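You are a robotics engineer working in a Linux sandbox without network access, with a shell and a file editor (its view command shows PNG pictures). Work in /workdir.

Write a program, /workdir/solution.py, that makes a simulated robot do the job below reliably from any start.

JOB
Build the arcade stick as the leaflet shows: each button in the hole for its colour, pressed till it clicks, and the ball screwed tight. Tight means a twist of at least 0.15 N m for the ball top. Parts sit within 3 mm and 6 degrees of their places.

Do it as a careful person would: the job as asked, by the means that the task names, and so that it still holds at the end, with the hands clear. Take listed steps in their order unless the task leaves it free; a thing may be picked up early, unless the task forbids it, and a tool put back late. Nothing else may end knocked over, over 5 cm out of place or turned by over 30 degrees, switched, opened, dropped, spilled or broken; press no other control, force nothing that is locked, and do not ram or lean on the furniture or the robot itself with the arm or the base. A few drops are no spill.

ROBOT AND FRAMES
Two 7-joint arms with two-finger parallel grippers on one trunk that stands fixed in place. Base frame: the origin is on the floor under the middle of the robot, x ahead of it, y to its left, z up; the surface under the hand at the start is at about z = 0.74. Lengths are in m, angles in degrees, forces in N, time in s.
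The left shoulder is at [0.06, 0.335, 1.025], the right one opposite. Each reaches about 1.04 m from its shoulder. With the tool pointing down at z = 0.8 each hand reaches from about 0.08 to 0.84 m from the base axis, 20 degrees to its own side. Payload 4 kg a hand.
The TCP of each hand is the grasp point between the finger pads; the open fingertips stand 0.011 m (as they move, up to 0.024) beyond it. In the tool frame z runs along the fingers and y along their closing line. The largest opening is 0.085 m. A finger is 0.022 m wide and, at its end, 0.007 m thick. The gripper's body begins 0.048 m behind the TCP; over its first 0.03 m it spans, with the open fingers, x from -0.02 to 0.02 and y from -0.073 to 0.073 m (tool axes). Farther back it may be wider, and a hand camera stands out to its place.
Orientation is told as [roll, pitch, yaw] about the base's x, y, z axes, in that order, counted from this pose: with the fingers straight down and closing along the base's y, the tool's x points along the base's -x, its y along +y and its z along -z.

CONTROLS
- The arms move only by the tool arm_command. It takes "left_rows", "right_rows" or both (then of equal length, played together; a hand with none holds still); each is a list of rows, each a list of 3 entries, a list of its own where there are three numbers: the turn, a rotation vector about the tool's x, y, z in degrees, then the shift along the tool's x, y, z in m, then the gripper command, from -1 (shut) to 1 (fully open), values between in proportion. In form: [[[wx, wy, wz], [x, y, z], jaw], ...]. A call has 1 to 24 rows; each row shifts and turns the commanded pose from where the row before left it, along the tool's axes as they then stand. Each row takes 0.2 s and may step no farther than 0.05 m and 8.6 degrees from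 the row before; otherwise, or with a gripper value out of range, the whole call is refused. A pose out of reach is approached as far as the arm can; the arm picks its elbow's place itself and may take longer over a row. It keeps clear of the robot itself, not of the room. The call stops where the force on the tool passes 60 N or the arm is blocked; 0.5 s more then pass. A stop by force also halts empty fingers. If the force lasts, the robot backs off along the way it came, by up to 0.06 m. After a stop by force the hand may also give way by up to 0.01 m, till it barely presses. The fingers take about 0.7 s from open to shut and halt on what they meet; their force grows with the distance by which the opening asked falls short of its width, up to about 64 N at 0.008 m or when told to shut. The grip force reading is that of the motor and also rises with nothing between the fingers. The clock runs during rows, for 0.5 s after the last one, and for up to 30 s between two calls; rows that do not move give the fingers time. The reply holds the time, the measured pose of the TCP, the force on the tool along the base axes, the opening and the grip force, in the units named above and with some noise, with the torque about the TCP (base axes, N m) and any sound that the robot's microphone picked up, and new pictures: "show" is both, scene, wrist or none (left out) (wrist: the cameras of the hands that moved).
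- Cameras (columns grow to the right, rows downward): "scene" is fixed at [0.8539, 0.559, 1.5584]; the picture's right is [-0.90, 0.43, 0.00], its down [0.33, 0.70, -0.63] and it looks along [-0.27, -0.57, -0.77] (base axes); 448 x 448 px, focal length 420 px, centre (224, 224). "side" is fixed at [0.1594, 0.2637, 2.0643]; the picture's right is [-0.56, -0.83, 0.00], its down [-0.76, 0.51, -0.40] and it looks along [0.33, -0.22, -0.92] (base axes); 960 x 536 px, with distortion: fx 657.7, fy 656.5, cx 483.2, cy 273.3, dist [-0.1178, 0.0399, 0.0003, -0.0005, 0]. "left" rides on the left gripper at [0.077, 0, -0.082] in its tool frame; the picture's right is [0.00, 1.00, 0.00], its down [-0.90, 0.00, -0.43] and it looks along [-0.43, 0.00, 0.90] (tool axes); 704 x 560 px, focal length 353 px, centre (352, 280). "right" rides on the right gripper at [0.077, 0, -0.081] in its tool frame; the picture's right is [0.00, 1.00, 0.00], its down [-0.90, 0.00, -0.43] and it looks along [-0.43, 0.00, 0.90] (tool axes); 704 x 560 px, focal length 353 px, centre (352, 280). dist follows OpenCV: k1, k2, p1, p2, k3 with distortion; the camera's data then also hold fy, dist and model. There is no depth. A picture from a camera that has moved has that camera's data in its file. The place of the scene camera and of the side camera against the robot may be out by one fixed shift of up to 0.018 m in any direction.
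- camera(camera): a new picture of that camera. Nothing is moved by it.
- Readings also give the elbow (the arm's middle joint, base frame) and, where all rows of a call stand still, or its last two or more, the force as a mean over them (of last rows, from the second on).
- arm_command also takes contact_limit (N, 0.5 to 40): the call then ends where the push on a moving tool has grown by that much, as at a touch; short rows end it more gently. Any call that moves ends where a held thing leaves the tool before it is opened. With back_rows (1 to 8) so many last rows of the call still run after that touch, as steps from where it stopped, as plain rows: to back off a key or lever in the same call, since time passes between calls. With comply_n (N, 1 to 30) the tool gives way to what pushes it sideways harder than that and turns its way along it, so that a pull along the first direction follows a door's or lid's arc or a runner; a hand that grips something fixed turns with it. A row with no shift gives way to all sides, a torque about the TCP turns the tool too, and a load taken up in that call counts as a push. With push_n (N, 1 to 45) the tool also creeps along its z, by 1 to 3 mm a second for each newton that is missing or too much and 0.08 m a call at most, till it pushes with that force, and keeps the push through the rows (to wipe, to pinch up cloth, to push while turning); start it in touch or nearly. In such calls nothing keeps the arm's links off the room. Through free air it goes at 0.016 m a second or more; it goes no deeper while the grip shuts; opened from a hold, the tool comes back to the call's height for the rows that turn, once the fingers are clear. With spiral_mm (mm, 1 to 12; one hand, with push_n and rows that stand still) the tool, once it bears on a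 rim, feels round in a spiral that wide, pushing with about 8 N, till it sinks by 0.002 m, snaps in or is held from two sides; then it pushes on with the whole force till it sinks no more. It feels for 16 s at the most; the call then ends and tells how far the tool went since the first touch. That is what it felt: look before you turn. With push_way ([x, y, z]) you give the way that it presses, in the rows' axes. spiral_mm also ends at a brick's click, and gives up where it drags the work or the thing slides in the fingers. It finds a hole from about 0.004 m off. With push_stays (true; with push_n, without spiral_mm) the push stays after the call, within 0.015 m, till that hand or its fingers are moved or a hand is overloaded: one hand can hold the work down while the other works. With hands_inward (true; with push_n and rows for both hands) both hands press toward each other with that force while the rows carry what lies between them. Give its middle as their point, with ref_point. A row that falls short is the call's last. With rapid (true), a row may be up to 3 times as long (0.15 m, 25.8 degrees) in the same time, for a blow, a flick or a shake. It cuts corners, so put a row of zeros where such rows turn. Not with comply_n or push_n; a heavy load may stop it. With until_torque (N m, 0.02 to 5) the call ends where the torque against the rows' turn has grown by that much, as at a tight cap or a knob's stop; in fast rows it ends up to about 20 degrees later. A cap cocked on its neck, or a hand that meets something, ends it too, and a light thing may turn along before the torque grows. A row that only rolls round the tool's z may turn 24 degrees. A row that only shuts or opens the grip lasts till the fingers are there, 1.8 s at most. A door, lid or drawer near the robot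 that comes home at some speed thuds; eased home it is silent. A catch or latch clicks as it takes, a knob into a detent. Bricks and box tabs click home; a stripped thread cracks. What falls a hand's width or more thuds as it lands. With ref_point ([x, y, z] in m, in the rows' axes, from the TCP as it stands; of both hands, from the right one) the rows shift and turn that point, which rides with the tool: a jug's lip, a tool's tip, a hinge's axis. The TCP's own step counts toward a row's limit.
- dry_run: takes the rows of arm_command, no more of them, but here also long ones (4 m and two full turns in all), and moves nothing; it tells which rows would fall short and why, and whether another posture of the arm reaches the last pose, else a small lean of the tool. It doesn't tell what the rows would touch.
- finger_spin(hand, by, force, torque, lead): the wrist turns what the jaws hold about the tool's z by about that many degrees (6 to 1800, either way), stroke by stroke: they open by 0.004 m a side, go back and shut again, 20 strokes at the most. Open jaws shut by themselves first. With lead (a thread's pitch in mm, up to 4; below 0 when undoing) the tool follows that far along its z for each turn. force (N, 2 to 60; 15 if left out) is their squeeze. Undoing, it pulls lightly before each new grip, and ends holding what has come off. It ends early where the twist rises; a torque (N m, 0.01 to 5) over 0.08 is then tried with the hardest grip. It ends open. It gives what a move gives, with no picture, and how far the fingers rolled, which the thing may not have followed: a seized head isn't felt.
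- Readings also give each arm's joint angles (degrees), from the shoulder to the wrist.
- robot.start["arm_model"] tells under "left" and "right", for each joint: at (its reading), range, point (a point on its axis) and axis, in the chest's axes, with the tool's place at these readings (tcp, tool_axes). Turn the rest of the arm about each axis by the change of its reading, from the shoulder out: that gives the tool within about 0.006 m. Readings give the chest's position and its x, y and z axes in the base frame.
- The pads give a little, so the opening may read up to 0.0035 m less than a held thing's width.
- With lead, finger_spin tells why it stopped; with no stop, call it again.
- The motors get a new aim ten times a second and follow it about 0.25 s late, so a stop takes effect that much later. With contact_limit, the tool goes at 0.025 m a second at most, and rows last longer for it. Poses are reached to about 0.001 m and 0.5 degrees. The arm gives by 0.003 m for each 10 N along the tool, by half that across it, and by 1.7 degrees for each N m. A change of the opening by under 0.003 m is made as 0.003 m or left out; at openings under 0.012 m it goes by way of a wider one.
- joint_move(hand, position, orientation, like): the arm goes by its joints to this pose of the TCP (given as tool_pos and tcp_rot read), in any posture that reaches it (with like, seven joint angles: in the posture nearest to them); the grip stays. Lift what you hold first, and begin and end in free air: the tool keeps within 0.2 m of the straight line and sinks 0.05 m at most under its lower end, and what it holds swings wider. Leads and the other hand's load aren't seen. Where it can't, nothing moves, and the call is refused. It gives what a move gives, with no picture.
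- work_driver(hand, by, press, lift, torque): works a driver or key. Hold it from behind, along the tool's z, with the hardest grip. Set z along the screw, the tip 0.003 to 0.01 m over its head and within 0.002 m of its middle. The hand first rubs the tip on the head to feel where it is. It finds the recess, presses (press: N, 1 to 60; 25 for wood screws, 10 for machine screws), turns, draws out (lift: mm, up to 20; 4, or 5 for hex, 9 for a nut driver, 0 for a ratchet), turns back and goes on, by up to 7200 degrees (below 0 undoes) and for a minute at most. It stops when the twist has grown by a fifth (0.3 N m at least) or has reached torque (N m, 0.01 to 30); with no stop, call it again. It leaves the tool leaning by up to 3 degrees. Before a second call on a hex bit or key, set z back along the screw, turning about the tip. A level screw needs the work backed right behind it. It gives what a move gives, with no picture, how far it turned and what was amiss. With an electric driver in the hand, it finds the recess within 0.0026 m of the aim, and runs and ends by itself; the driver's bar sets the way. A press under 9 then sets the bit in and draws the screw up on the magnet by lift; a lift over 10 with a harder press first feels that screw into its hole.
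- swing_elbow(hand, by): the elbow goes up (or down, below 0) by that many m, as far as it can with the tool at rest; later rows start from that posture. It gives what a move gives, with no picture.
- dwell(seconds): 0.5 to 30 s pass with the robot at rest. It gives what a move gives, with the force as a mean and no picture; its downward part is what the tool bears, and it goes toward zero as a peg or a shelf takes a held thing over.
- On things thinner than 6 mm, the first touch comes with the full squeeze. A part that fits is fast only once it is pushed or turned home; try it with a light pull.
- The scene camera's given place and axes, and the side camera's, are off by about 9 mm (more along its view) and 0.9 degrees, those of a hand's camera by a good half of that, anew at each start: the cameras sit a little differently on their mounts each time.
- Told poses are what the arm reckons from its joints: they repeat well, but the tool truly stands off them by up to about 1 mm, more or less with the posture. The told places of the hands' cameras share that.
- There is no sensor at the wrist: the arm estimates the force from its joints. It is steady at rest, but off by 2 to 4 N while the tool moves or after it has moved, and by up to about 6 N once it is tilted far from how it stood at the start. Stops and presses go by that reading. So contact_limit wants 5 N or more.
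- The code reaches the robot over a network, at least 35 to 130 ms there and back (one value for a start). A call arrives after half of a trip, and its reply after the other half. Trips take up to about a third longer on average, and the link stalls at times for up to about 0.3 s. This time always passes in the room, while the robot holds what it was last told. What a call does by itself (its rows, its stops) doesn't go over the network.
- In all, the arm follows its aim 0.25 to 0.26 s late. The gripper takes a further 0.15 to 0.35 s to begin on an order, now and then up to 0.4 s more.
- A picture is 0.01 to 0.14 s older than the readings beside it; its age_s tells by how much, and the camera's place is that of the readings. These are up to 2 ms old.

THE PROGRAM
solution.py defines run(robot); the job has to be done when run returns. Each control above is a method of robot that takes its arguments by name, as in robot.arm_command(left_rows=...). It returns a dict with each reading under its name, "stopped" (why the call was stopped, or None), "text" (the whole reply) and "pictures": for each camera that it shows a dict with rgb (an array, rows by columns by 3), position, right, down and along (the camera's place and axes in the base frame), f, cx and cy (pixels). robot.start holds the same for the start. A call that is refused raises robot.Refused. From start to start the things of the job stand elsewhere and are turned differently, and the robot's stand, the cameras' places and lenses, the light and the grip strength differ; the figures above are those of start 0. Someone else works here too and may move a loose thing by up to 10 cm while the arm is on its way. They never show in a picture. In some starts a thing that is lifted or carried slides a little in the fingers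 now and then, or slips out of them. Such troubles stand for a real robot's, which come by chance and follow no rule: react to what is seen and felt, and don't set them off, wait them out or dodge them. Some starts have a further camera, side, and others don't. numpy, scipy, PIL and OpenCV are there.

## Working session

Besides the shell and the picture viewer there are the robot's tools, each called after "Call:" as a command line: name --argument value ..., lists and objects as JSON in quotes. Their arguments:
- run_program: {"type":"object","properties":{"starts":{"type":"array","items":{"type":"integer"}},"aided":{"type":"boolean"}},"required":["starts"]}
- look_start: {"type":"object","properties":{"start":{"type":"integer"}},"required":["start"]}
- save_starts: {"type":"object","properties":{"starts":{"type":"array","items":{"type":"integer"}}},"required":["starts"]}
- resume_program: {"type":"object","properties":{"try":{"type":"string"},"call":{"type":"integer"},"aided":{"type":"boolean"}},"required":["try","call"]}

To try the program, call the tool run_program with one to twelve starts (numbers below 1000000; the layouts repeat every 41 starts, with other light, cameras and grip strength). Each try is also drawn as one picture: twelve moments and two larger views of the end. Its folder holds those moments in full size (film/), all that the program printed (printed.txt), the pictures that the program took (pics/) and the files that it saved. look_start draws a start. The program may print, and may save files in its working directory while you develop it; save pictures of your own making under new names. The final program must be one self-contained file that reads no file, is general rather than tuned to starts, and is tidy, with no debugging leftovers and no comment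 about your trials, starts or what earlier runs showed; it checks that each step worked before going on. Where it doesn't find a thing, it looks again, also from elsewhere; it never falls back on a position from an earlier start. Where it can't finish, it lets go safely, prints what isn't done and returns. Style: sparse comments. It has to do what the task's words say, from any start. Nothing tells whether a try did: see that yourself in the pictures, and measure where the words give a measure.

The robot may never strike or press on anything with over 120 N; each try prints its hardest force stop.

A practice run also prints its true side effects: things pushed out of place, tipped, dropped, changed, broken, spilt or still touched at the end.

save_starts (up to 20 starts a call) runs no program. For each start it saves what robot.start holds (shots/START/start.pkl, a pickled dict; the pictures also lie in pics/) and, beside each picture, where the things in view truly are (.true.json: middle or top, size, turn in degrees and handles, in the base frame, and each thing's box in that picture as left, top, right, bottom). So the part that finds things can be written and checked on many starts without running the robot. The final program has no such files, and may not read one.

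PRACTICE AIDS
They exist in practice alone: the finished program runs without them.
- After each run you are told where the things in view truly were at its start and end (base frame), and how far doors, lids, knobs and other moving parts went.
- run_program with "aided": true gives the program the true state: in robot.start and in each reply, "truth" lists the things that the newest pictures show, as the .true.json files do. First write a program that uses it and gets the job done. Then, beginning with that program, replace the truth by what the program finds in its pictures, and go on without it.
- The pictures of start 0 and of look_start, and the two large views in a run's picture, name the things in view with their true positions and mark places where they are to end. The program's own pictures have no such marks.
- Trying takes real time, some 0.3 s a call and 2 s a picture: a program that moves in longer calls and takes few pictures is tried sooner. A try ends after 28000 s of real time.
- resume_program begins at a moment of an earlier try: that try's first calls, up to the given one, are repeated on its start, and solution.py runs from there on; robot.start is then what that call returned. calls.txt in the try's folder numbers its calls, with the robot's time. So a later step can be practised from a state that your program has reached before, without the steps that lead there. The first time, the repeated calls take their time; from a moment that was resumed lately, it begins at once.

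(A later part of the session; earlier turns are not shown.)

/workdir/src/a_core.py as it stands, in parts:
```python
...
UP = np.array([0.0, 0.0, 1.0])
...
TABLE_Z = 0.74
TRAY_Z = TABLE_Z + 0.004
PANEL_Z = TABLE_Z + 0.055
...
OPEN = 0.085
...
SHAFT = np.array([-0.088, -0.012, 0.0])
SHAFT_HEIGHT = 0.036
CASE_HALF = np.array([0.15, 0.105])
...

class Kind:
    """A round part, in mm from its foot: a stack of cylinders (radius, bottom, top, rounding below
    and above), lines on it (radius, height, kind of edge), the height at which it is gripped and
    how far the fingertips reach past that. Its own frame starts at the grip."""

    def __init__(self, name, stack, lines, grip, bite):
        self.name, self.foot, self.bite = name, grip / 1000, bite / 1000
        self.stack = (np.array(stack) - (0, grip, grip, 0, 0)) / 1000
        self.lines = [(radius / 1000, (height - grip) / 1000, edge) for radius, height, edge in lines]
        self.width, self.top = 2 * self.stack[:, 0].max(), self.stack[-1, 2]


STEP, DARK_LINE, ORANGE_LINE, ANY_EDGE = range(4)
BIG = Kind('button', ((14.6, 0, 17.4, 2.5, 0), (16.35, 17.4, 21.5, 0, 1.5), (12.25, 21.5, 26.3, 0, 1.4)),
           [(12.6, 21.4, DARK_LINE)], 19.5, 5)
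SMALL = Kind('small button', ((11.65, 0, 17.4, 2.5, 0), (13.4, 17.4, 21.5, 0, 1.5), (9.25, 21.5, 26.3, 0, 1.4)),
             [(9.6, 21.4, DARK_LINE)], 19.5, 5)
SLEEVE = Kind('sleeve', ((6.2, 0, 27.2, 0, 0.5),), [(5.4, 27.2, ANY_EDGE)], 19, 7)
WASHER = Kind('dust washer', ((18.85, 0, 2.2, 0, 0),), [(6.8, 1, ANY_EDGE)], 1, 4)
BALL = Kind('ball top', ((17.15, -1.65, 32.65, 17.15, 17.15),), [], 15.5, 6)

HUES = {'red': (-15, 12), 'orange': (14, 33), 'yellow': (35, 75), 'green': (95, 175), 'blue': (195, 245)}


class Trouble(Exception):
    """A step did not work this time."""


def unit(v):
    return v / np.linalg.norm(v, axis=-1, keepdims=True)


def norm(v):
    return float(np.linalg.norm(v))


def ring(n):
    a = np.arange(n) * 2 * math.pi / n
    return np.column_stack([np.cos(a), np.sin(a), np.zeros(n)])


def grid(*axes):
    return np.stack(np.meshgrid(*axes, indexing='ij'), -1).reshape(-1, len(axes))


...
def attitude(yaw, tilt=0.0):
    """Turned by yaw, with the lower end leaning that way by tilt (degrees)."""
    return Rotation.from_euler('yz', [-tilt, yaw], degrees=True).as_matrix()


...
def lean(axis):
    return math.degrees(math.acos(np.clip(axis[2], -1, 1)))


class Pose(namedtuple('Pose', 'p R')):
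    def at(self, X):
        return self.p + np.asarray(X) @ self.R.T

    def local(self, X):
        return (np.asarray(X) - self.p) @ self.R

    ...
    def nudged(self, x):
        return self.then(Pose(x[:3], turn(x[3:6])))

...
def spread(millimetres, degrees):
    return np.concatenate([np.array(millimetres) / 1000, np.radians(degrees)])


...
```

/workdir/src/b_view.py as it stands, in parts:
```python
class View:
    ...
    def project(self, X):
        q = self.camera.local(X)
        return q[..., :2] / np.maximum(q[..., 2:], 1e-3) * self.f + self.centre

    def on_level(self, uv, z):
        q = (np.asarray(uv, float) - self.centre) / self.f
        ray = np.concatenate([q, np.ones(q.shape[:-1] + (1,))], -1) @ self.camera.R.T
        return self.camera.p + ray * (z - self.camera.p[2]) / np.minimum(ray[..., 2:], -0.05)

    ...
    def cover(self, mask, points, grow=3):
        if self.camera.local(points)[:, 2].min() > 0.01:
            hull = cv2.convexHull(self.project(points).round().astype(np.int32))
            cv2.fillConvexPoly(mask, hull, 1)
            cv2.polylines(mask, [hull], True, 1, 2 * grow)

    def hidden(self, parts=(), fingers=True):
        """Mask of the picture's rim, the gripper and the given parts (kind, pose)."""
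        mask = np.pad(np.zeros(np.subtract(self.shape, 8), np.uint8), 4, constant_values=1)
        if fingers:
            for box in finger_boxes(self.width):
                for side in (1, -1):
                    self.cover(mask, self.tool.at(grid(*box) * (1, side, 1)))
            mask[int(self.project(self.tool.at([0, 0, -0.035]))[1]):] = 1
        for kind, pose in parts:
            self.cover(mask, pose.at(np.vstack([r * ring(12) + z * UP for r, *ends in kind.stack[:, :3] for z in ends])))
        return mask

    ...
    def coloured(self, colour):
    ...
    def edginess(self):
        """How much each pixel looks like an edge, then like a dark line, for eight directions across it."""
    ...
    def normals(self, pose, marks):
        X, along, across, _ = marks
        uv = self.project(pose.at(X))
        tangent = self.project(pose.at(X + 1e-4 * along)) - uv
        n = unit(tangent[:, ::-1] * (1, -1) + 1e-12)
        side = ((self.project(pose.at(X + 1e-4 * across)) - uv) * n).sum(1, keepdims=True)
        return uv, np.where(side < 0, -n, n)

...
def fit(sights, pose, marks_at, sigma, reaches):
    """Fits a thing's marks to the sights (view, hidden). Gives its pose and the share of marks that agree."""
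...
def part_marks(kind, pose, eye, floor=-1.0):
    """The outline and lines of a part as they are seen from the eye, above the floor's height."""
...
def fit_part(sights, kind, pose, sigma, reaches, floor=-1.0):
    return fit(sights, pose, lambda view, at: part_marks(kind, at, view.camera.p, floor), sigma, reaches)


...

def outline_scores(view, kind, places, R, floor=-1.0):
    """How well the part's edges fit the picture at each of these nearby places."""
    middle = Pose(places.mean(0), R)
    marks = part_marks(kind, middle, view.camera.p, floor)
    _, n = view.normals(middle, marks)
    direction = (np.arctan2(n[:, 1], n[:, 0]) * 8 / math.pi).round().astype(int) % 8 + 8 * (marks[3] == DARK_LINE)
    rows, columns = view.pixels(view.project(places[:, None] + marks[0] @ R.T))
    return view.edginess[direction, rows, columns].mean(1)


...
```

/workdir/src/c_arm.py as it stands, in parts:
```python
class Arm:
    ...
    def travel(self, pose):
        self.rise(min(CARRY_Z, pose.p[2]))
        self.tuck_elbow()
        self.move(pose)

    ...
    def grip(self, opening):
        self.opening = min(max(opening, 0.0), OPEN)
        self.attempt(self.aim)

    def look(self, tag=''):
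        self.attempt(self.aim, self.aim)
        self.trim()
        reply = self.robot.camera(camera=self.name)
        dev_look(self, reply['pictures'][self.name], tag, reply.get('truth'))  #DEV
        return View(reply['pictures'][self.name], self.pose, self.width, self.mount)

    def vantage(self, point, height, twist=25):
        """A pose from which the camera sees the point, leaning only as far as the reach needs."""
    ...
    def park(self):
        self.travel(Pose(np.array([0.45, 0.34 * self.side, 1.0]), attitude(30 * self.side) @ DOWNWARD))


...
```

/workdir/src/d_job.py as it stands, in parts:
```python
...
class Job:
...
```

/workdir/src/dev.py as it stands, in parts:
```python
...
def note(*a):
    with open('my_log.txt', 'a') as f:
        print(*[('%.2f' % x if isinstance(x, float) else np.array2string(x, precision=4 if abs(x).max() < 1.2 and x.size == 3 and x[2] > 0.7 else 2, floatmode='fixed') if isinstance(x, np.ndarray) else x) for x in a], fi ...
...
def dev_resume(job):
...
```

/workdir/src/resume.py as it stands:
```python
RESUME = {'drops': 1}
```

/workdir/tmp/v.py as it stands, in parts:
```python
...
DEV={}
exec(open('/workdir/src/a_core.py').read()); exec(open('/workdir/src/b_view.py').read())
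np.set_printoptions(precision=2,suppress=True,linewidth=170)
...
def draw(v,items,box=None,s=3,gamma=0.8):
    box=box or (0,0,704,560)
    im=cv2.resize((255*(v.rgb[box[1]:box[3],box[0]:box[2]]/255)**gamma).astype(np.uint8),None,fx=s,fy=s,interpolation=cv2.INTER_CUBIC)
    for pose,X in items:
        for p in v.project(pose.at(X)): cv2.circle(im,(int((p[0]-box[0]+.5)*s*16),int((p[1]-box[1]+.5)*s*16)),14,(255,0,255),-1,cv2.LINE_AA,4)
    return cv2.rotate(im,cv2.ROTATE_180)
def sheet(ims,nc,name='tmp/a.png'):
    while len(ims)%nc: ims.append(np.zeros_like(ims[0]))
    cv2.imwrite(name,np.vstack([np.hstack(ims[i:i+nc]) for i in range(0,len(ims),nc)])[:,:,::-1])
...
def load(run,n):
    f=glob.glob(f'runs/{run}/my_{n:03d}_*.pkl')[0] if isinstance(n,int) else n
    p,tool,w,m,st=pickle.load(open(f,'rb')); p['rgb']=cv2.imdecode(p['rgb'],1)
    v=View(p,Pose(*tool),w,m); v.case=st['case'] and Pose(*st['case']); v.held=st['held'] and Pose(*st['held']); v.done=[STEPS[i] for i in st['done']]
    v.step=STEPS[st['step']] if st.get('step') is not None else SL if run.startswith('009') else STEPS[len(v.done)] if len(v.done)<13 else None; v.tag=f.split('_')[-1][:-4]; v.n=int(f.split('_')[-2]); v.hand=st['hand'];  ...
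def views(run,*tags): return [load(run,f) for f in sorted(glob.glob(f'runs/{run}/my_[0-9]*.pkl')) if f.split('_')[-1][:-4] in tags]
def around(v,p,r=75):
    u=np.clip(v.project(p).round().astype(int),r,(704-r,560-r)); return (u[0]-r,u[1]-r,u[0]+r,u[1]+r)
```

View /workdir/tmp/a.png

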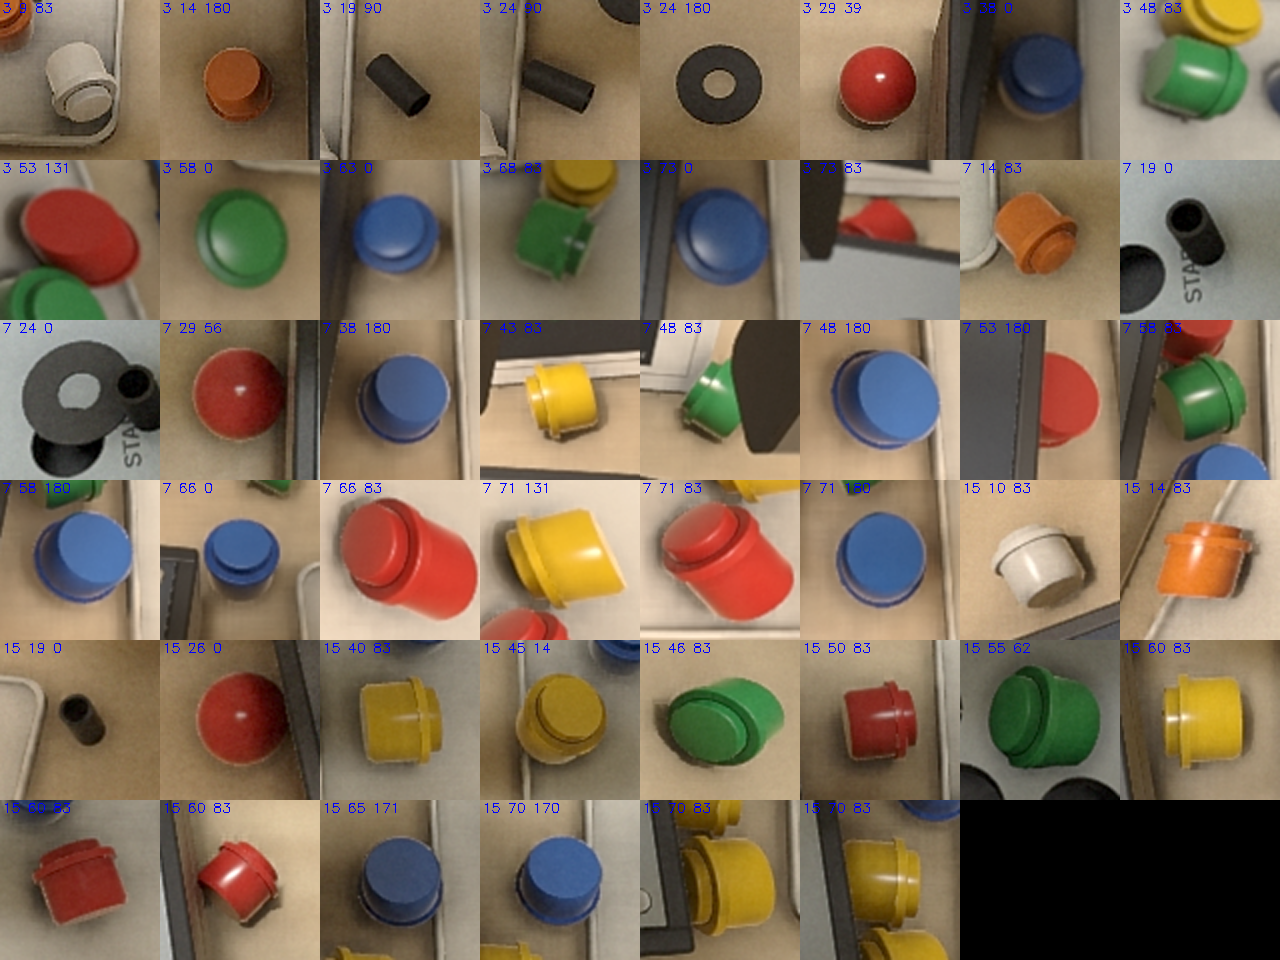

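```bash
cd /workdir
cp -r src tmp/src_016 && python - <<'E'
p='/workdir/src/a_core.py'; s=open(p).read()
old=s[s.index("class Kind:"):s.index("HUES =")]
s=s.replace(old,'''class Kind:
    """A round part, in mm from its foot: a stack of cylinders (radius, bottom, top, rounding below
    and above), lines on it (radius, height, kind of edge), the height at which it is gripped and
    how far the fingertips reach past that. Its own frame starts at the grip. Its foot ends at the
    seat's height over the panel and may be let go once it is under the caught height. Leans are
    the angles at which it can rest on a flat top."""

    def __init__(self, name, stack, lines=(), grip=0, bite=0, seat=0, caught=0, leans=(0,)):
        self.name, self.leans = name, leans
        self.foot, self.bite, self.seat, self.caught = np.array([grip, bite, seat, caught]) / 1000
        self.stack = (np.array(stack) - (0, grip, grip, 0, 0)) / 1000
        self.lines = [(radius / 1000, (height - grip) / 1000, edge) for radius, height, edge in lines]
        self.width, self.top = 2 * self.stack[:, 0].max(), self.stack[-1, 2]

    @cached_property
    def rims(self):
        return np.vstack([radius * ring(16) + z * UP for radius, *ends in self.stack[:, :3] for z in ends])

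    def depth(self, R):
        """How far its lowest point lies under the grip point when it is turned so."""
        return self.foot if self is BALL else -(self.rims @ R[2]).min()


STEP, DARK_LINE, ORANGE_LINE, ANY_EDGE = range(4)
BUTTON = dict(grip=19.5, bite=5, seat=-17.4, caught=-2.5, leans=(0, 83, 131, 180))
BIG = Kind('button', ((14.6, 0, 17.4, 2.5, 0), (16.35, 17.4, 21.5, 0, 1.5), (12.25, 21.5, 26.3, 0, 1.4)),
           [(12.6, 21.4, DARK_LINE)], **BUTTON)
SMALL = Kind('small button', ((11.65, 0, 17.4, 2.5, 0), (13.4, 17.4, 21.5, 0, 1.5), (9.25, 21.5, 26.3, 0, 1.4)),
             [(9.6, 21.4, DARK_LINE)], **BUTTON)
SLEEVE = Kind('sleeve', ((6.2, 0, 27.2, 0, 0.5),), [(5.4, 27.2, ANY_EDGE)], grip=19, bite=7, caught=20, leans=(0, 90))
WASHER = Kind('dust washer', ((18.85, 0, 2.2, 0, 0),), [(6.8, 1, ANY_EDGE)], grip=1, bite=4, caught=20)
BALL = Kind('ball top', ((17.15, -1.65, 32.65, 17.15, 17.15),), grip=15.5, bite=6, seat=27, caught=33)
POST = Kind('shaft', ((4.5, 0, 1000 * SHAFT_HEIGHT, 0, 0),))
BUTTONS = (BIG, SMALL)

''')
open(p,'w').write(s)

p='/workdir/src/b_view.py'; s=open(p).read()
s=s.replace("            self.cover(mask, pose.at(np.vstack([r * ring(12) + z * UP for r, *ends in kind.stack[:, :3] for z in ends])))\n","            self.cover(mask, pose.at(kind.rims))\n")
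s=s[:s.index("def outline_scores")]+'''def over(case, point, margin=0.0):
    return (abs(case.local(point)[:2]) < CASE_HALF + margin).all()


def floor_under(case, point):
    """The height under which the panel hides a part at this point."""
    return case.p[2] if over(case, point) else -1.0


def outline_scores(view, kind, pose, shifts, floor=-1.0):
    """How well the part's edges fit the picture after each of these shifts (pixels)."""
    marks = part_marks(kind, pose, view.camera.p, floor)
    uv, n = view.normals(pose, marks)
    direction = (np.arctan2(n[:, 1], n[:, 0]) * 8 / math.pi).round().astype(int) % 8 + 8 * (marks[3] == DARK_LINE)
    return view.edginess[(direction, *view.pixels(uv + np.asarray(shifts)[:, None]))].sum(1) / max(len(uv), 40)


def rests(kind, tumbled):
    """The ways in which a part may lie: its turn, the height of its grip point, and whether that is on the case."""
    ways = [(0, TRAY_Z + (0.012 if kind is WASHER else 0))]
    if tumbled:
        ways += [(angle, level) for angle in kind.leans for level in (TABLE_Z + 0.002, PANEL_Z)]
        ways += [(angle, PANEL_Z + kind.seat) for angle in ((0, 33, 62) if kind in BUTTONS else (0,))]
    turns = [(attitude(yaw, angle), level) for angle, level in ways for yaw in range(0, 360, 20 if angle % 180 else 360)]
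    return [(R, level + kind.depth(R), level > PANEL_Z - 0.03) for R, level in turns]


def guesses(view, hidden, kind, colour, case, tumbled, around=None):
    """For each patch of the picture and each rest, the pose whose outline fits best; the best come first."""
    tint = view.coloured(colour) & (hidden == 0)
    pixels = grid(np.arange(0, view.shape[1], 2), np.arange(0, view.shape[0], 2))
    pixels = pixels[cv2.blur(tint.astype(np.float32), (41, 41))[view.pixels(pixels)] > 0.05]
    if around is not None:
        pixels = pixels[np.linalg.norm(view.on_level(pixels, around[2]) - around, axis=1) < 0.03]
    patches, ways, found = (pixels // 32) @ (100, 1), rests(kind, tumbled), []
    for patch in np.unique(patches):
        members = pixels[patches == patch]
        middle = members.mean(0)
        for R, height, on_case in ways:
            pose = Pose(view.on_level(middle, height), R)
            if not over(case, pose.p, 0.01) if on_case else over(case, pose.p, -0.005):
                continue
            skin = view.project(pose.at(0.6 * kind.rims[::3])) - middle
            places = members[tint[view.pixels(members[:, None] + skin)].mean(1) > (0.5 if colour in HUES else 0.7)]
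            if len(places) and (abs(pose.p[:2] - (0.6, 0)) < (0.4, 0.6)).all():
                scores = outline_scores(view, kind, pose, places - middle, case.p[2] if on_case else -1.0)
                found.append((scores.max(), Pose(view.on_level(places[scores.argmax()], height), R)))
    return [pose for score, pose in sorted(found, key=lambda guess: -guess[0]) if score > 0.3]


def likeness(sights, kind, pose, sigma, reaches, floor=-1.0):
    """Fits a part to the sights. Gives its pose and a score, which nears 2 for a sharp and whole outline."""
    pose, share = fit_part(sights, kind, pose, sigma, reaches, floor)
    return pose, share + np.mean([outline_scores(view, kind, pose, [(0, 0)], floor)[0] for view, _ in sights])


LEAST = {'white': 0.85, 'black': 1.3, **dict.fromkeys(HUES, 0.95)}
Found = namedtuple('Found', 'kind colour pose score')


def spot(view, hidden, kind, colour, case, tumbled):
    """All parts of this kind and colour in one picture."""
    sigma = spread((3, 3, 3), (8, 8, 0.05)) if tumbled else spread((3, 3, 0.05), (0.05,) * 3)
    tried, found = [], []
    for guess in guesses(view, hidden, kind, colour, case, tumbled):
        if len(tried) < 6 and all(norm(view.project(guess.p) - place) > 28 for place in tried):
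            tried.append(view.project(guess.p))
            found.append(Found(kind, colour, *likeness([(view, hidden)], kind, guess, sigma, (3, 2),
                                                       floor_under(case, guess.p))))
    return [part for part in found if part.score > LEAST[colour]]


def examine(sights, kind, colour, case, point):
    """The part that lies in any way near the point, from close pictures; None if there is none."""
    fits = [likeness(sights, kind, guess, spread((4, 4, 4), (10, 10, 0.05)), (10, 6, 3, 2), floor_under(case, guess.p))
            for view, hidden in sights for guess in guesses(view, hidden, kind, colour, case, True, point)[:6]]
    DEV['fits'] = fits  #DEV
    pose, score = max(fits, key=lambda fit: fit[1], default=(None, 0))
    return Found(kind, colour, pose, score) if score > LEAST[colour] - 0.1 else None
'''
open(p,'w').write(s)
E
cat > tmp/t3.py <<'E'
exec(open('tmp/v.py').read())
KN={'arcade button':BIG,'small arcade button':SMALL,'shaft sleeve':SLEEVE,'dust washer':WASHER,'ball top':BALL}
def pairs():
  for run in ('017_start3','017_start7','017_start15'):
    vs=views(run,'drop')
    for a,b in zip(vs[::2],vs[1::2]):
        for t in a.truth:
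            if t['name'] in KN:
                c=np.array(t['centre']); kind=KN[t['name']]
                if not (t['tilt']>8 or abs(t['foot_top_z'][0]-0.744)>0.002 and abs(t['foot_top_z'][0]-0.756)>0.001): continue
                if not any(norm(np.array(u['centre'])-c)<0.0011 for u in b.truth): continue
                if not all(40<(u:=v.project(c))[0]<660 and 40<u[1]<400 and not v.hidden()[v.pixels(u)] for v in (a,b)): continue
                if kind in (SLEEVE,WASHER): colour='black'
                else:
                    u=a.project(c).round().astype(int); cs=['white','orange'] if kind is SMALL else ['red','green','blue','yellow']
                    colour=max(cs,key=lambda k:a.coloured(k)[u[1]-8:u[1]+8,u[0]-8:u[0]+8].mean())
                yield run,a,b,t,kind,colour,c
def screen(v,p):
    h=v.hidden([(POST,Pose(v.case.at(SHAFT),np.eye(3)))])
    if not over(v.case,p): v.cover(h,v.case.at(grid(*[(-half,half) for half in CASE_HALF],(TABLE_Z-PANEL_Z,0))),1)
    return h
if __name__=='__main__':
  ims=[]; res=[]
  for run,a,b,t,kind,colour,c in pairs():
    t0=time.time(); sights=[(v,screen(v,c)) for v in (a,b)]
    f=examine(sights,kind,colour,a.case,c+(0.005,-0.004,0))
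    if f is None: print(run[9:],a.n,kind.name,colour,t['tilt'],'NONE',max([s for p,s in DEV['fits']],default=0)); continue
    mid=f.pose.at(UP*((0.0275 if kind in BUTTONS else kind.foot+kind.top)/2-kind.foot))
    other=max([s for p,s in DEV['fits'] if lean(f.pose.R.T@p.R[:,2])>20],default=0)
    bad=min(abs(lean(f.pose.R[:,2])-t['tilt']),abs(180-lean(f.pose.R[:,2])-t['tilt']) if colour=='black' else 99)>5 and kind is not BALL
    print(run[9:],a.n,kind.name[:6],colour,t['tilt'],'%.0f'%lean(f.pose.R[:,2]),((mid-c)*1000).round(1),'%.2f/%.2f'%(f.score,other),'%.0fs'%(time.time()-t0),'BAD' if bad else '')
    res.append((run,a.n,b.n,kind.name,colour,tuple(f.pose),t,bad))
  pickle.dump(res,open('tmp/tumbled.pkl','wb'))
E
sed -i "s/^POST = .*//" src/d_job.py; python tmp/t3.py
```

```text
3 9 small  white 83 82 [-2.6 -0.7  0. ] 1.58/1.20 1s 
3 14 small  white 83 155 [-12.1  -5.7  -4.7] 1.22/1.02 1s BAD
3 14 small  orange 180 177 [-1.1  1.5 -5.6] 1.35/1.22 1s 
3 19 sleeve black 90 89 [-2.1  0.4 -0.8] 1.99/1.67 1s 
3 19 small  white 83 83 [-2.4 -0.1 -0.8] 1.40/1.11 1s 
3 19 small  orange 180 179 [-2.1  1.8 -5.9] 1.45/1.25 1s 
3 24 sleeve black 90 90 [-2.8  0.9 -0.9] 1.70/1.69 1s 
3 24 dust w black 180 1 [-2.4  0.1 -0.9] 2.00/0.00 0s 
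3 24 small  white 83 82 [-2.7 -0.4 -0.7] 1.38/1.02 1s 
3 24 small  orange 180 173 [-1.2  0.6 -4.1] 1.44/1.22 1s BAD
3 29 sleeve black 90 88 [-2.8  0.8  0.2] 1.72/1.68 1s 
3 29 dust w black 180 1 [-2.4  0.2 -0.6] 2.00/0.00 0s 
3 29 small  white 83 82 [-3.6 -0.2 -0.6] 1.35/1.00 1s 
3 29 small  white 180 177 [-3.   1.2 -5.6] 1.51/1.23 1s 
3 29 ball t red 39 4 [-2.2  0.7 -0.8] 1.90/0.00 0s 
3 38 button blue 0 5 [0.6 0.3 1.3] 1.32/1.21 1s BAD
3 43 button blue 0 8 [0.8 0.6 1.2] 1.22/1.10 1s BAD
3 48 button blue 0 8 [ 0.7 -0.1  0.1] 1.25/1.01 1s BAD
3 53 button blue 0 9 [0.4 0.2 1.4] 1.29/1.25 1s BAD
3 53 button green 83 95 [ 1.5 -2.9 -3.2] 1.24/1.14 1s BAD
3 58 button blue 0 5 [0.2 0.  0.7] 1.28/1.17 1s BAD
3 58 button green 0 6 [0.1 0.4 1.1] 1.44/1.29 1s BAD
3 63 button blue 0 5 [1.  0.4 4. ] 1.27/1.22 1s BAD
3 63 button green 83 144 [ 0.1  1.5 -3.1] 1.05/0.97 1s BAD
3 63 button green 0 3 [-0.3 -0.7  3.5] 1.17/1.15 1s 
3 63 button red 131 136 [ 0.7  0.2 -0.7] 1.46/1.28 1s BAD
3 68 button blue 0 168 [ 2.3 -0.2 11.6] 1.26/1.17 1s BAD
3 68 button green 83 138 [ 3.   2.6 -1.4] 1.07/1.03 1s BAD
3 68 button red 131 141 [0.7 2.  3. ] 1.62/1.25 1s BAD
3 73 button blue 0 3 [ 1.2 -0.3 -0.3] 1.16/1.05 1s 
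3 73 button red 83 149 [ 0.7 -1.1  5.1] 0.92/0.91 1s BAD
7 14 small  orange 83 82 [ 1.4  0.1 -0.7] 1.47/1.17 1s 
7 19 sleeve black 0 1 [ 1.3 -0.2  1.9] 1.79/1.18 1s 
7 24 sleeve black 0 2 [ 2.  -0.5  0.9] 1.60/1.06 1s 
7 24 dust w black 0 2 [ 2.1 -0.7  0.3] 1.68/0.00 0s 
7 24 small  orange 83 81 [ 1.8 -0.2 -1. ] 1.45/1.13 1s 
7 29 sleeve black 0 1 [1.3 0.5 3. ] 1.68/0.97 1s 
7 29 dust w black 0 2 [1.7 0.1 0.8] 1.85/0.00 0s 
7 29 small  orange 83 82 [ 1.5  0.8 -1.4] 1.45/1.18 1s 
7 29 ball t red 56 5 [ 1.5 -0.7  1.1] 1.77/0.00 0s 
7 38 button blue 180 176 [ 0.7 -2.4 -3. ] 1.30/1.26 1s 
7 43 button blue 180 178 [ 0.3 -1.7 -2. ] 1.69/1.12 1s 
7 43 button yellow 83 128 [ 0.9 -1.7  1.7] 1.12/1.07 1s BAD
7 48 button green 83 161 [-1.  -1.2 -4.5] 0.98/0.95 1s BAD
7 48 button blue 180 176 [ 0.5 -1.8 -1.2] 1.51/1.22 1s 
7 48 button yellow 83 82 [ 0.8 -0.3 -0.9] 1.45/1.20 1s 
7 53 button red 180 156 [-1.   2.4 10.3] 0.93/0.92 1s BAD
7 53 button yellow 83 82 [ 1.2 -0.5 -1.1] 1.49/1.23 1s 
7 58 sleeve black 0 3 [-0.2 -1.9 -0.4] 1.54/1.06 1s 
7 58 button green 83 91 [-0.3 -0.4  1.7] 1.15/0.99 1s BAD
7 58 button red 180 7 [-0.5  0.4  4.2] 1.08/0.89 1s BAD
7 58 button blue 180 176 [ 1.6 -2.5 -3.6] 1.40/1.22 1s 
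7 66 button blue 0 6 [ 0.7 -1.   0.2] 1.52/1.35 1s BAD
7 66 button green 83 82 [ 0.2 -1.9 -0.7] 1.09/0.94 1s 
7 66 button red 83 83 [ 0.6 -1.9 -1.2] 1.52/1.19 1s 
7 66 button green 83 176 [-1.4 -1.5 -3.5] 1.03/1.02 1s BAD
7 66 button red 180 162 [ 3.2 -2.8 -4.5] 1.09/1.03 1s BAD
7 66 button blue 180 178 [ 0.5 -2.  -2.1] 1.51/1.16 1s 
7 66 button yellow 83 168 [-2.2 -3.   0.1] 1.10/1.10 1s BAD
7 71 button blue 0 7 [ 0.3 -0.8  1.1] 1.50/1.26 1s BAD
7 71 button yellow 131 129 [ 0.4 -0.3 -0.1] 1.27/1.13 1s 
7 71 button green 83 82 [ 0.8 -1.6 -0.5] 1.13/0.95 1s 
7 71 button red 83 83 [ 0.6 -0.9 -0. ] 1.40/1.23 1s 
7 71 button red 180 178 [ 0.  -1.1 -2. ] 1.14/1.13 1s 
7 71 button blue 180 175 [-0.1 -1.   1. ] 1.56/1.27 1s BAD
7 71 button yellow 83 178 [-3.3 -2.7  0.7] 1.19/1.14 1s BAD
15 19 sleeve black 0 1 [-0.2 -1.3 -0.2] 1.83/1.24 0s 
15 26 sleeve black 0 1 [-0.2 -1.2 -0.4] 1.84/1.26 0s 
15 26 ball t red 0 8 [ 0.3 -1.9  0.6] 1.64/0.00 0s 
15 40 button yellow 83 87 [-1.  -0.6 -0.1] 1.36/1.15 1s 
15 45 button yellow 14 15 [-0.7 -0.7  0.8] 1.49/1.31 1s 
15 50 button yellow 14 14 [-0.5 -0.8  0.2] 1.41/1.20 1s 
15 50 button red 83 90 [-0.3 -2.1 -2.9] 1.13/1.02 1s BAD
15 55 button green 62 62 [-0.6  0.1  0.2] 1.62/1.16 1s 
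15 55 button red 83 84 [-1.6 -0.5 -0.1] 1.46/1.10 1s 
15 55 ball t red 0 1 [-0.3 -0.3  0.2] 1.76/0.00 0s 
15 60 button yellow 83 84 [-0.4 -0.2 -1. ] 1.42/1.07 1s 
15 60 button red 83 164 [-2.6 -0.7 -2.3] 1.17/1.16 1s BAD
15 60 button red 83 88 [-0.1 -0.7 -1.4] 1.32/1.14 1s 
15 65 button blue 171 169 [ 0.  -1.9 -3.5] 1.46/1.21 1s 
15 65 button yellow 83 82 [-0.8  0.2  0.6] 1.36/1.08 1s 
15 65 button green 62 63 [-0.3 -0.3  0.4] 1.57/1.10 1s 
15 65 button red 83 177 [-2.4  2.3 -3. ] 1.15/1.06 1s BAD
15 65 button red 83 92 [-0.2 -0.7 -1.4] 1.39/1.16 1s BAD
15 70 button blue 170 168 [-0.2 -1.1 -2.1] 1.51/1.29 1s 
15 70 button yellow 83 83 [-1.4 -0.1 -0.6] 1.21/0.91 1s 
15 70 button green 62 62 [ 0.  -0.3 -0.4] 1.58/1.33 1s 
15 70 button red 83 172 [-1.9  0.2 -4.7] 1.19/0.99 1s BAD
15 70 button red 83 95 [-0.5 -0.9 -1.2] 1.46/1.11 1s BAD
15 70 button yellow 83 141 [-2.2  4.9  4.9] 0.94/0.88 1s BAD
```

```bash
cd /workdir && cat > tmp/q.py <<'E'
exec(open('tmp/v.py').read())
res=pickle.load(open('tmp/tumbled.pkl','rb'))
K={k.name:k for k in (BIG,SMALL,SLEEVE,WASHER,BALL)}
ims=[]
for want in (('start7',43,'blue',180),('start7',66,'red',83),('start3',58,'green',0),('start15',60,'yellow',83)):
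    r=[r for r in res if r[0].endswith(want[0]) and r[1]==want[1] and r[4]==want[2] and r[6]['tilt']==want[3]][0]
    for n in r[1:3]:
        v=load(r[0],n); pose=Pose(*r[5]); k=K[r[3]]
        ims.append(draw(v,[(pose,part_marks(k,pose,v.camera.p)[0][::2])],around(v,pose.p,42),4))
sheet(ims,4)
E
python tmp/q.py
```

```text
(no output)
```

View /workdir/tmp/a.png

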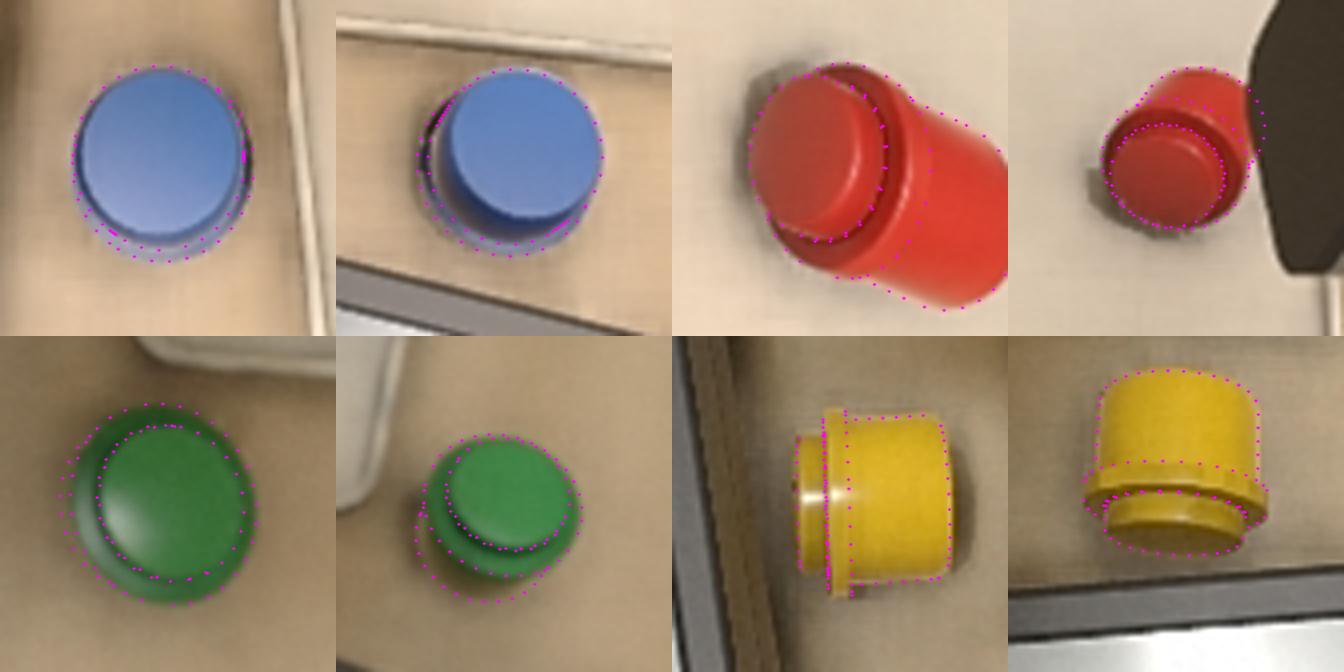

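```bash
cd /workdir && cp -r src tmp/src_wip && cat > tmp/mkinspect.py <<'E'
import sys,subprocess,glob,pickle,re
run=sys.argv[1]
n=len(glob.glob(f'runs/{run}/my_[0-9]*.pkl'))
subprocess.run(['python','tmp/mkresume.py',run,str(n)])
P={'3':[(.567,.184,.746),(.614,.153,.741),(.572,-.163,.754),(.676,-.309,.76),(.742,-.002,.756),(.476,-.185,.754),(.57,-.38,.761),(.395,-.004,.756),(.704,-.326,.758),(.538,.216,.757),(.507,.108,.754),(.692,.078,.757)],
'7':[(.503,.042,.808),(.518,.063,.796),(.723,-.156,.754),(.564,-.315,.761),(.607,-.151,.756),(.53,-.295,.76),(.779,-.174,.756),(.641,-.147,.754),(.566,-.157,.754),(.77,-.092,.756),(.516,.175,.753),(.543,.115,.757)],
'15':[(.688,.174,.753),(.633,.297,.745),(.594,-.166,.755),(.516,-.152,.756),(.62,-.008,.798),(.571,-.236,.76),(.324,-.224,.756),(.689,-.115,.756),(.615,-.226,.758),(.548,-.145,.756),(.496,.123,.753),(.597,.39,.757),(.647,.128,.756)]}[run.split('start')[1]]
old=open('tmp/src_016/resume.py').read()
body=''.join(open(f'tmp/src_016/{f}').read() for f in ('a_core.py',))+open('src/resume.py').read()+''.join(open(f'tmp/src_016/{f}').read() for f in ('dev.py','b_view.py','c_arm.py','d_job.py'))
body+='''
def run(robot):
    job = Job(robot); dev_resume(job)
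    for hand in ('left','right'):
        arm = job.arm = job.arms[hand]; arm.opening = OPEN
        for k,p in enumerate(%r):
            if (p[1] > 0.02) != (hand == 'left'): continue
            for twist in ((20, 90, 160) if k %% 2 else (160, 90, 20)):
                try:
                    pose = arm.vantage(np.array(p), 0.13, twist)
                    if abs(lean(pose.R.T @ arm.aim.R @ np.array([[0,0,1],[0,1,0],[1,0,0]])[:,2][:] * 0 + UP)) == 0 and (pose.R[:,0] @ arm.aim.R[:,0]) < -0.3: arm.travel(arm.vantage(np.array(p), 0.13, 90))
                    arm.travel(pose.nudged(np.array([0.02,0,0,0,0,0])))
                    arm.look('ins%%d' %% k)
                except Trouble as t: note('TROUBLE', k, twist, t)
        arm.travel(arm.vantage(np.array(p)*0+(0.5,arm.side*0.3,0.76), 0.2, 80)); arm.park()
'''%(P,)
open('solution.py','w').write(body)
pickle.dump(P,open(f'tmp/P_{run.split("start")[1]}.pkl','wb'))
E
python tmp/mkinspect.py 017_start3; python -m py_compile solution.py; tail -1 runs/017_start3/calls.txt;  tail -1 runs/017_start7/calls.txt;  tail -1 runs/017_start15/calls.txt
```

```text
look 74 call 304 done 0
306 371.6 s arm_command
307 372.3 s arm_command
295 349.7 s arm_command
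```

Call:
resume_program --try "017_start3" --call 306 --aided true

```text
start 3: the program ran to its end; ended at 519 s after 117 calls; force stops 0; side effects: none; picture: runs/018_start3/film.png
truly, at the start (base frame, m): arcade stick middle [0.562, -0.035, 0.785], turned -8.0 degrees; shaft sleeve middle [0.645, 0.355, 0.757], turned 90.0 degrees; dust washer middle [0.645, 0.295, 0.757], turned 90.0 degrees; arcade button middle [0.612, -0.36, 0.758], turned 89.0 degrees; arcade button middle [0.549, -0.229, 0.758], turned 89.0 degrees; arcade button middle [0.64, -0.221, 0.758], turned -134.0 degrees; arcade button middle [0.548, -0.294, 0.758], turned 89.0 degrees; arcade button middle [0.547, -0.359, 0.758], turned 89.0 degrees; arcade button middle [0.613, -0.295, 0.758], turned 89.0 degrees; arcade button middle [0.669, -0.358, 0.758], turned -10.0 degrees; arcade button middle [0.678, -0.296, 0.758], turned 89.0 degrees; small arcade button middle [0.565, 0.358, 0.758], turned 90.0 degrees; small arcade button middle [0.567, 0.251, 0.758], turned 37.0 degrees; ball top middle [0.679, 0.225, 0.761], turned -74.0 degrees; bottom letter boxes door middle [0.547, -0.606, 1.07], turned to 0.0 degrees (shut 0.0, open 105.0); button tray middle [0.613, -0.295, 0.744], turned -91.0 degrees
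truly, at the end (base frame, m): arcade stick middle [0.562, -0.035, 0.785], turned -8.0 degrees; shaft sleeve middle [0.567, 0.184, 0.746], turned -24.0 degrees; dust washer middle [0.614, 0.153, 0.741], turned -29.0 degrees; arcade button middle [0.572, -0.163, 0.754], turned 98.0 degrees; arcade button middle [0.972, -0.338, 0.754], turned 37.0 degrees; arcade button middle [0.676, -0.309, 0.76], turned 143.0 degrees; arcade button middle [0.742, -0.002, 0.756], turned 54.0 degrees; arcade button middle [0.476, -0.185, 0.754], turned 141.0 degrees; arcade button middle [0.57, -0.38, 0.761], turned -161.0 degrees; arcade button middle [0.395, -0.004, 0.756], turned 62.0 degrees; arcade button middle [0.704, -0.326, 0.758], turned 125.0 degrees; small arcade button middle [0.538, 0.216, 0.757], turned -63.0 degrees; small arcade button middle [0.507, 0.108, 0.754], turned -86.0 degrees; ball top middle [0.692, 0.078, 0.757], turned -151.0 degrees; bottom letter boxes door middle [0.547, -0.606, 1.07], turned to 0.0 degrees (shut 0.0, open 105.0); network plug middle [0.566, -0.438, 0.746], turned 90.0 degrees
truly, parts that move: bottom letter boxes door turns from 0 (shut) to 105 (open) degrees: 0 at the start, 0 to 0 on the way, 0 at the end
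```

```bash
cd /workdir && python tmp/mkinspect.py 017_start7; grep TROUBLE runs/018_start3/my_log.txt
```

```text
look 72 call 305 done 0
```

Call:
resume_program --try "017_start7" --call 307 --aided true

```text
start 7: the program ran to its end; ended at 506 s after 114 calls; force stops 0; side effects: none; picture: runs/019_start7/film.png
truly, at the start (base frame, m): arcade stick middle [0.569, -0.014, 0.785], turned -8.0 degrees; shaft sleeve middle [0.627, 0.354, 0.757], turned 94.0 degrees; dust washer middle [0.631, 0.294, 0.757], turned 94.0 degrees; arcade button middle [0.657, -0.358, 0.758], turned -102.0 degrees; arcade button middle [0.55, -0.225, 0.758], turned 90.0 degrees; arcade button middle [0.701, -0.212, 0.758], turned -83.0 degrees; arcade button middle [0.552, -0.279, 0.758], turned -103.0 degrees; arcade button middle [0.596, -0.363, 0.758], turned 50.0 degrees; arcade button middle [0.615, -0.29, 0.758], turned 90.0 degrees; arcade button middle [0.615, -0.225, 0.758], turned 90.0 degrees; arcade button middle [0.68, -0.29, 0.758], turned 90.0 degrees; small arcade button middle [0.547, 0.351, 0.758], turned 94.0 degrees; small arcade button middle [0.577, 0.301, 0.758], turned 115.0 degrees; ball top middle [0.604, 0.215, 0.76], turned -73.0 degrees; lever parts tray middle [0.59, 0.296, 0.75], turned -86.0 degrees; bottom letter boxes door middle [0.547, -0.606, 1.07], turned to 0.0 degrees (shut 0.0, open 105.0)
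truly, at the end (base frame, m): arcade stick middle [0.569, -0.014, 0.785], turned -8.0 degrees; shaft sleeve middle [0.503, 0.042, 0.808], turned 39.0 degrees; dust washer middle [0.518, 0.063, 0.796], turned 69.0 degrees; arcade button middle [0.723, -0.156, 0.754], turned 10.0 degrees; arcade button middle [0.564, -0.315, 0.761], turned 49.0 degrees; arcade button middle [0.607, -0.151, 0.756], turned 65.0 degrees; arcade button middle [0.53, -0.295, 0.76], turned 137.0 degrees; arcade button middle [0.779, -0.174, 0.756], turned 163.0 degrees; arcade button middle [0.641, -0.147, 0.754], turned -68.0 degrees; arcade button middle [0.566, -0.157, 0.754], turned -46.0 degrees; arcade button middle [0.77, -0.092, 0.756], turned -161.0 degrees; small arcade button middle [0.246, -0.065, 0.753], turned -79.0 degrees; small arcade button middle [0.516, 0.175, 0.753], turned 136.0 degrees; ball top middle [0.543, 0.115, 0.757], turned -60.0 degrees; bottom letter boxes door middle [0.547, -0.606, 1.07], turned to 0.0 degrees (shut 0.0, open 105.0); network plug middle [0.566, -0.438, 0.746], turned 90.0 degrees
truly, parts that move: bottom letter boxes door turns from 0 (shut) to 105 (open) degrees: 0 at the start, 0 to 0 on the way, 0 at the end
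```

```bash
cd /workdir && python tmp/mkinspect.py 017_start15; grep TROUBLE runs/019_start7/my_log.txt
```

```text
look 71 call 293 done 0
```

Call:
resume_program --try "017_start15" --call 295 --aided true

```text
start 15: the program ran to its end; ended at 492 s after 124 calls; force stops 0; side effects: none; picture: runs/020_start15/film.png
truly, at the start (base frame, m): arcade stick middle [0.615, -0.004, 0.785], turned -169.0 degrees; shaft sleeve middle [0.675, 0.35, 0.757], turned 83.0 degrees; dust washer middle [0.669, 0.291, 0.757], turned 83.0 degrees; arcade button middle [0.609, -0.337, 0.758], turned 142.0 degrees; arcade button middle [0.55, -0.225, 0.758], turned 90.0 degrees; arcade button middle [0.68, -0.225, 0.758], turned 90.0 degrees; arcade button middle [0.55, -0.29, 0.758], turned 90.0 degrees; arcade button middle [0.55, -0.355, 0.758], turned 90.0 degrees; arcade button middle [0.699, -0.301, 0.758], turned 164.0 degrees; arcade button middle [0.615, -0.225, 0.758], turned 90.0 degrees; arcade button middle [0.701, -0.374, 0.758], turned -169.0 degrees; small arcade button middle [0.596, 0.363, 0.758], turned 83.0 degrees; small arcade button middle [0.613, 0.301, 0.758], turned -109.0 degrees; ball top middle [0.586, 0.251, 0.76], turned -112.0 degrees; bottom letter boxes door middle [0.547, -0.606, 1.07], turned to 0.0 degrees (shut 0.0, open 105.0); network plug middle [0.566, -0.438, 0.746], turned 90.0 degrees
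truly, at the end (base frame, m): arcade stick middle [0.615, -0.004, 0.785], turned -169.0 degrees; shaft sleeve middle [0.688, 0.174, 0.753], turned 86.0 degrees; dust washer middle [0.633, 0.297, 0.745], turned 88.0 degrees; arcade button middle [0.594, -0.166, 0.755], turned -108.0 degrees; arcade button middle [0.516, -0.152, 0.756], turned -175.0 degrees; arcade button middle [0.62, -0.008, 0.798], turned 101.0 degrees; arcade button middle [0.571, -0.236, 0.76], turned -84.0 degrees; arcade button middle [0.324, -0.224, 0.756], turned -57.0 degrees; arcade button middle [0.689, -0.115, 0.756], turned -130.0 degrees; arcade button middle [0.615, -0.226, 0.758], turned 90.0 degrees; arcade button middle [0.548, -0.145, 0.756], turned -4.0 degrees; small arcade button middle [0.496, 0.123, 0.753], turned 45.0 degrees; small arcade button middle [0.597, 0.39, 0.757], turned 80.0 degrees; ball top middle [0.647, 0.128, 0.756], turned -118.0 degrees; bottom letter boxes door middle [0.547, -0.606, 1.07], turned to 0.0 degrees (shut 0.0, open 105.0); network plug middle [0.566, -0.438, 0.746], turned 90.0 degrees
truly, parts that move: bottom letter boxes door turns from 0 (shut) to 105 (open) degrees: 0 at the start, 0 to 0 on the way, 0 at the end
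```

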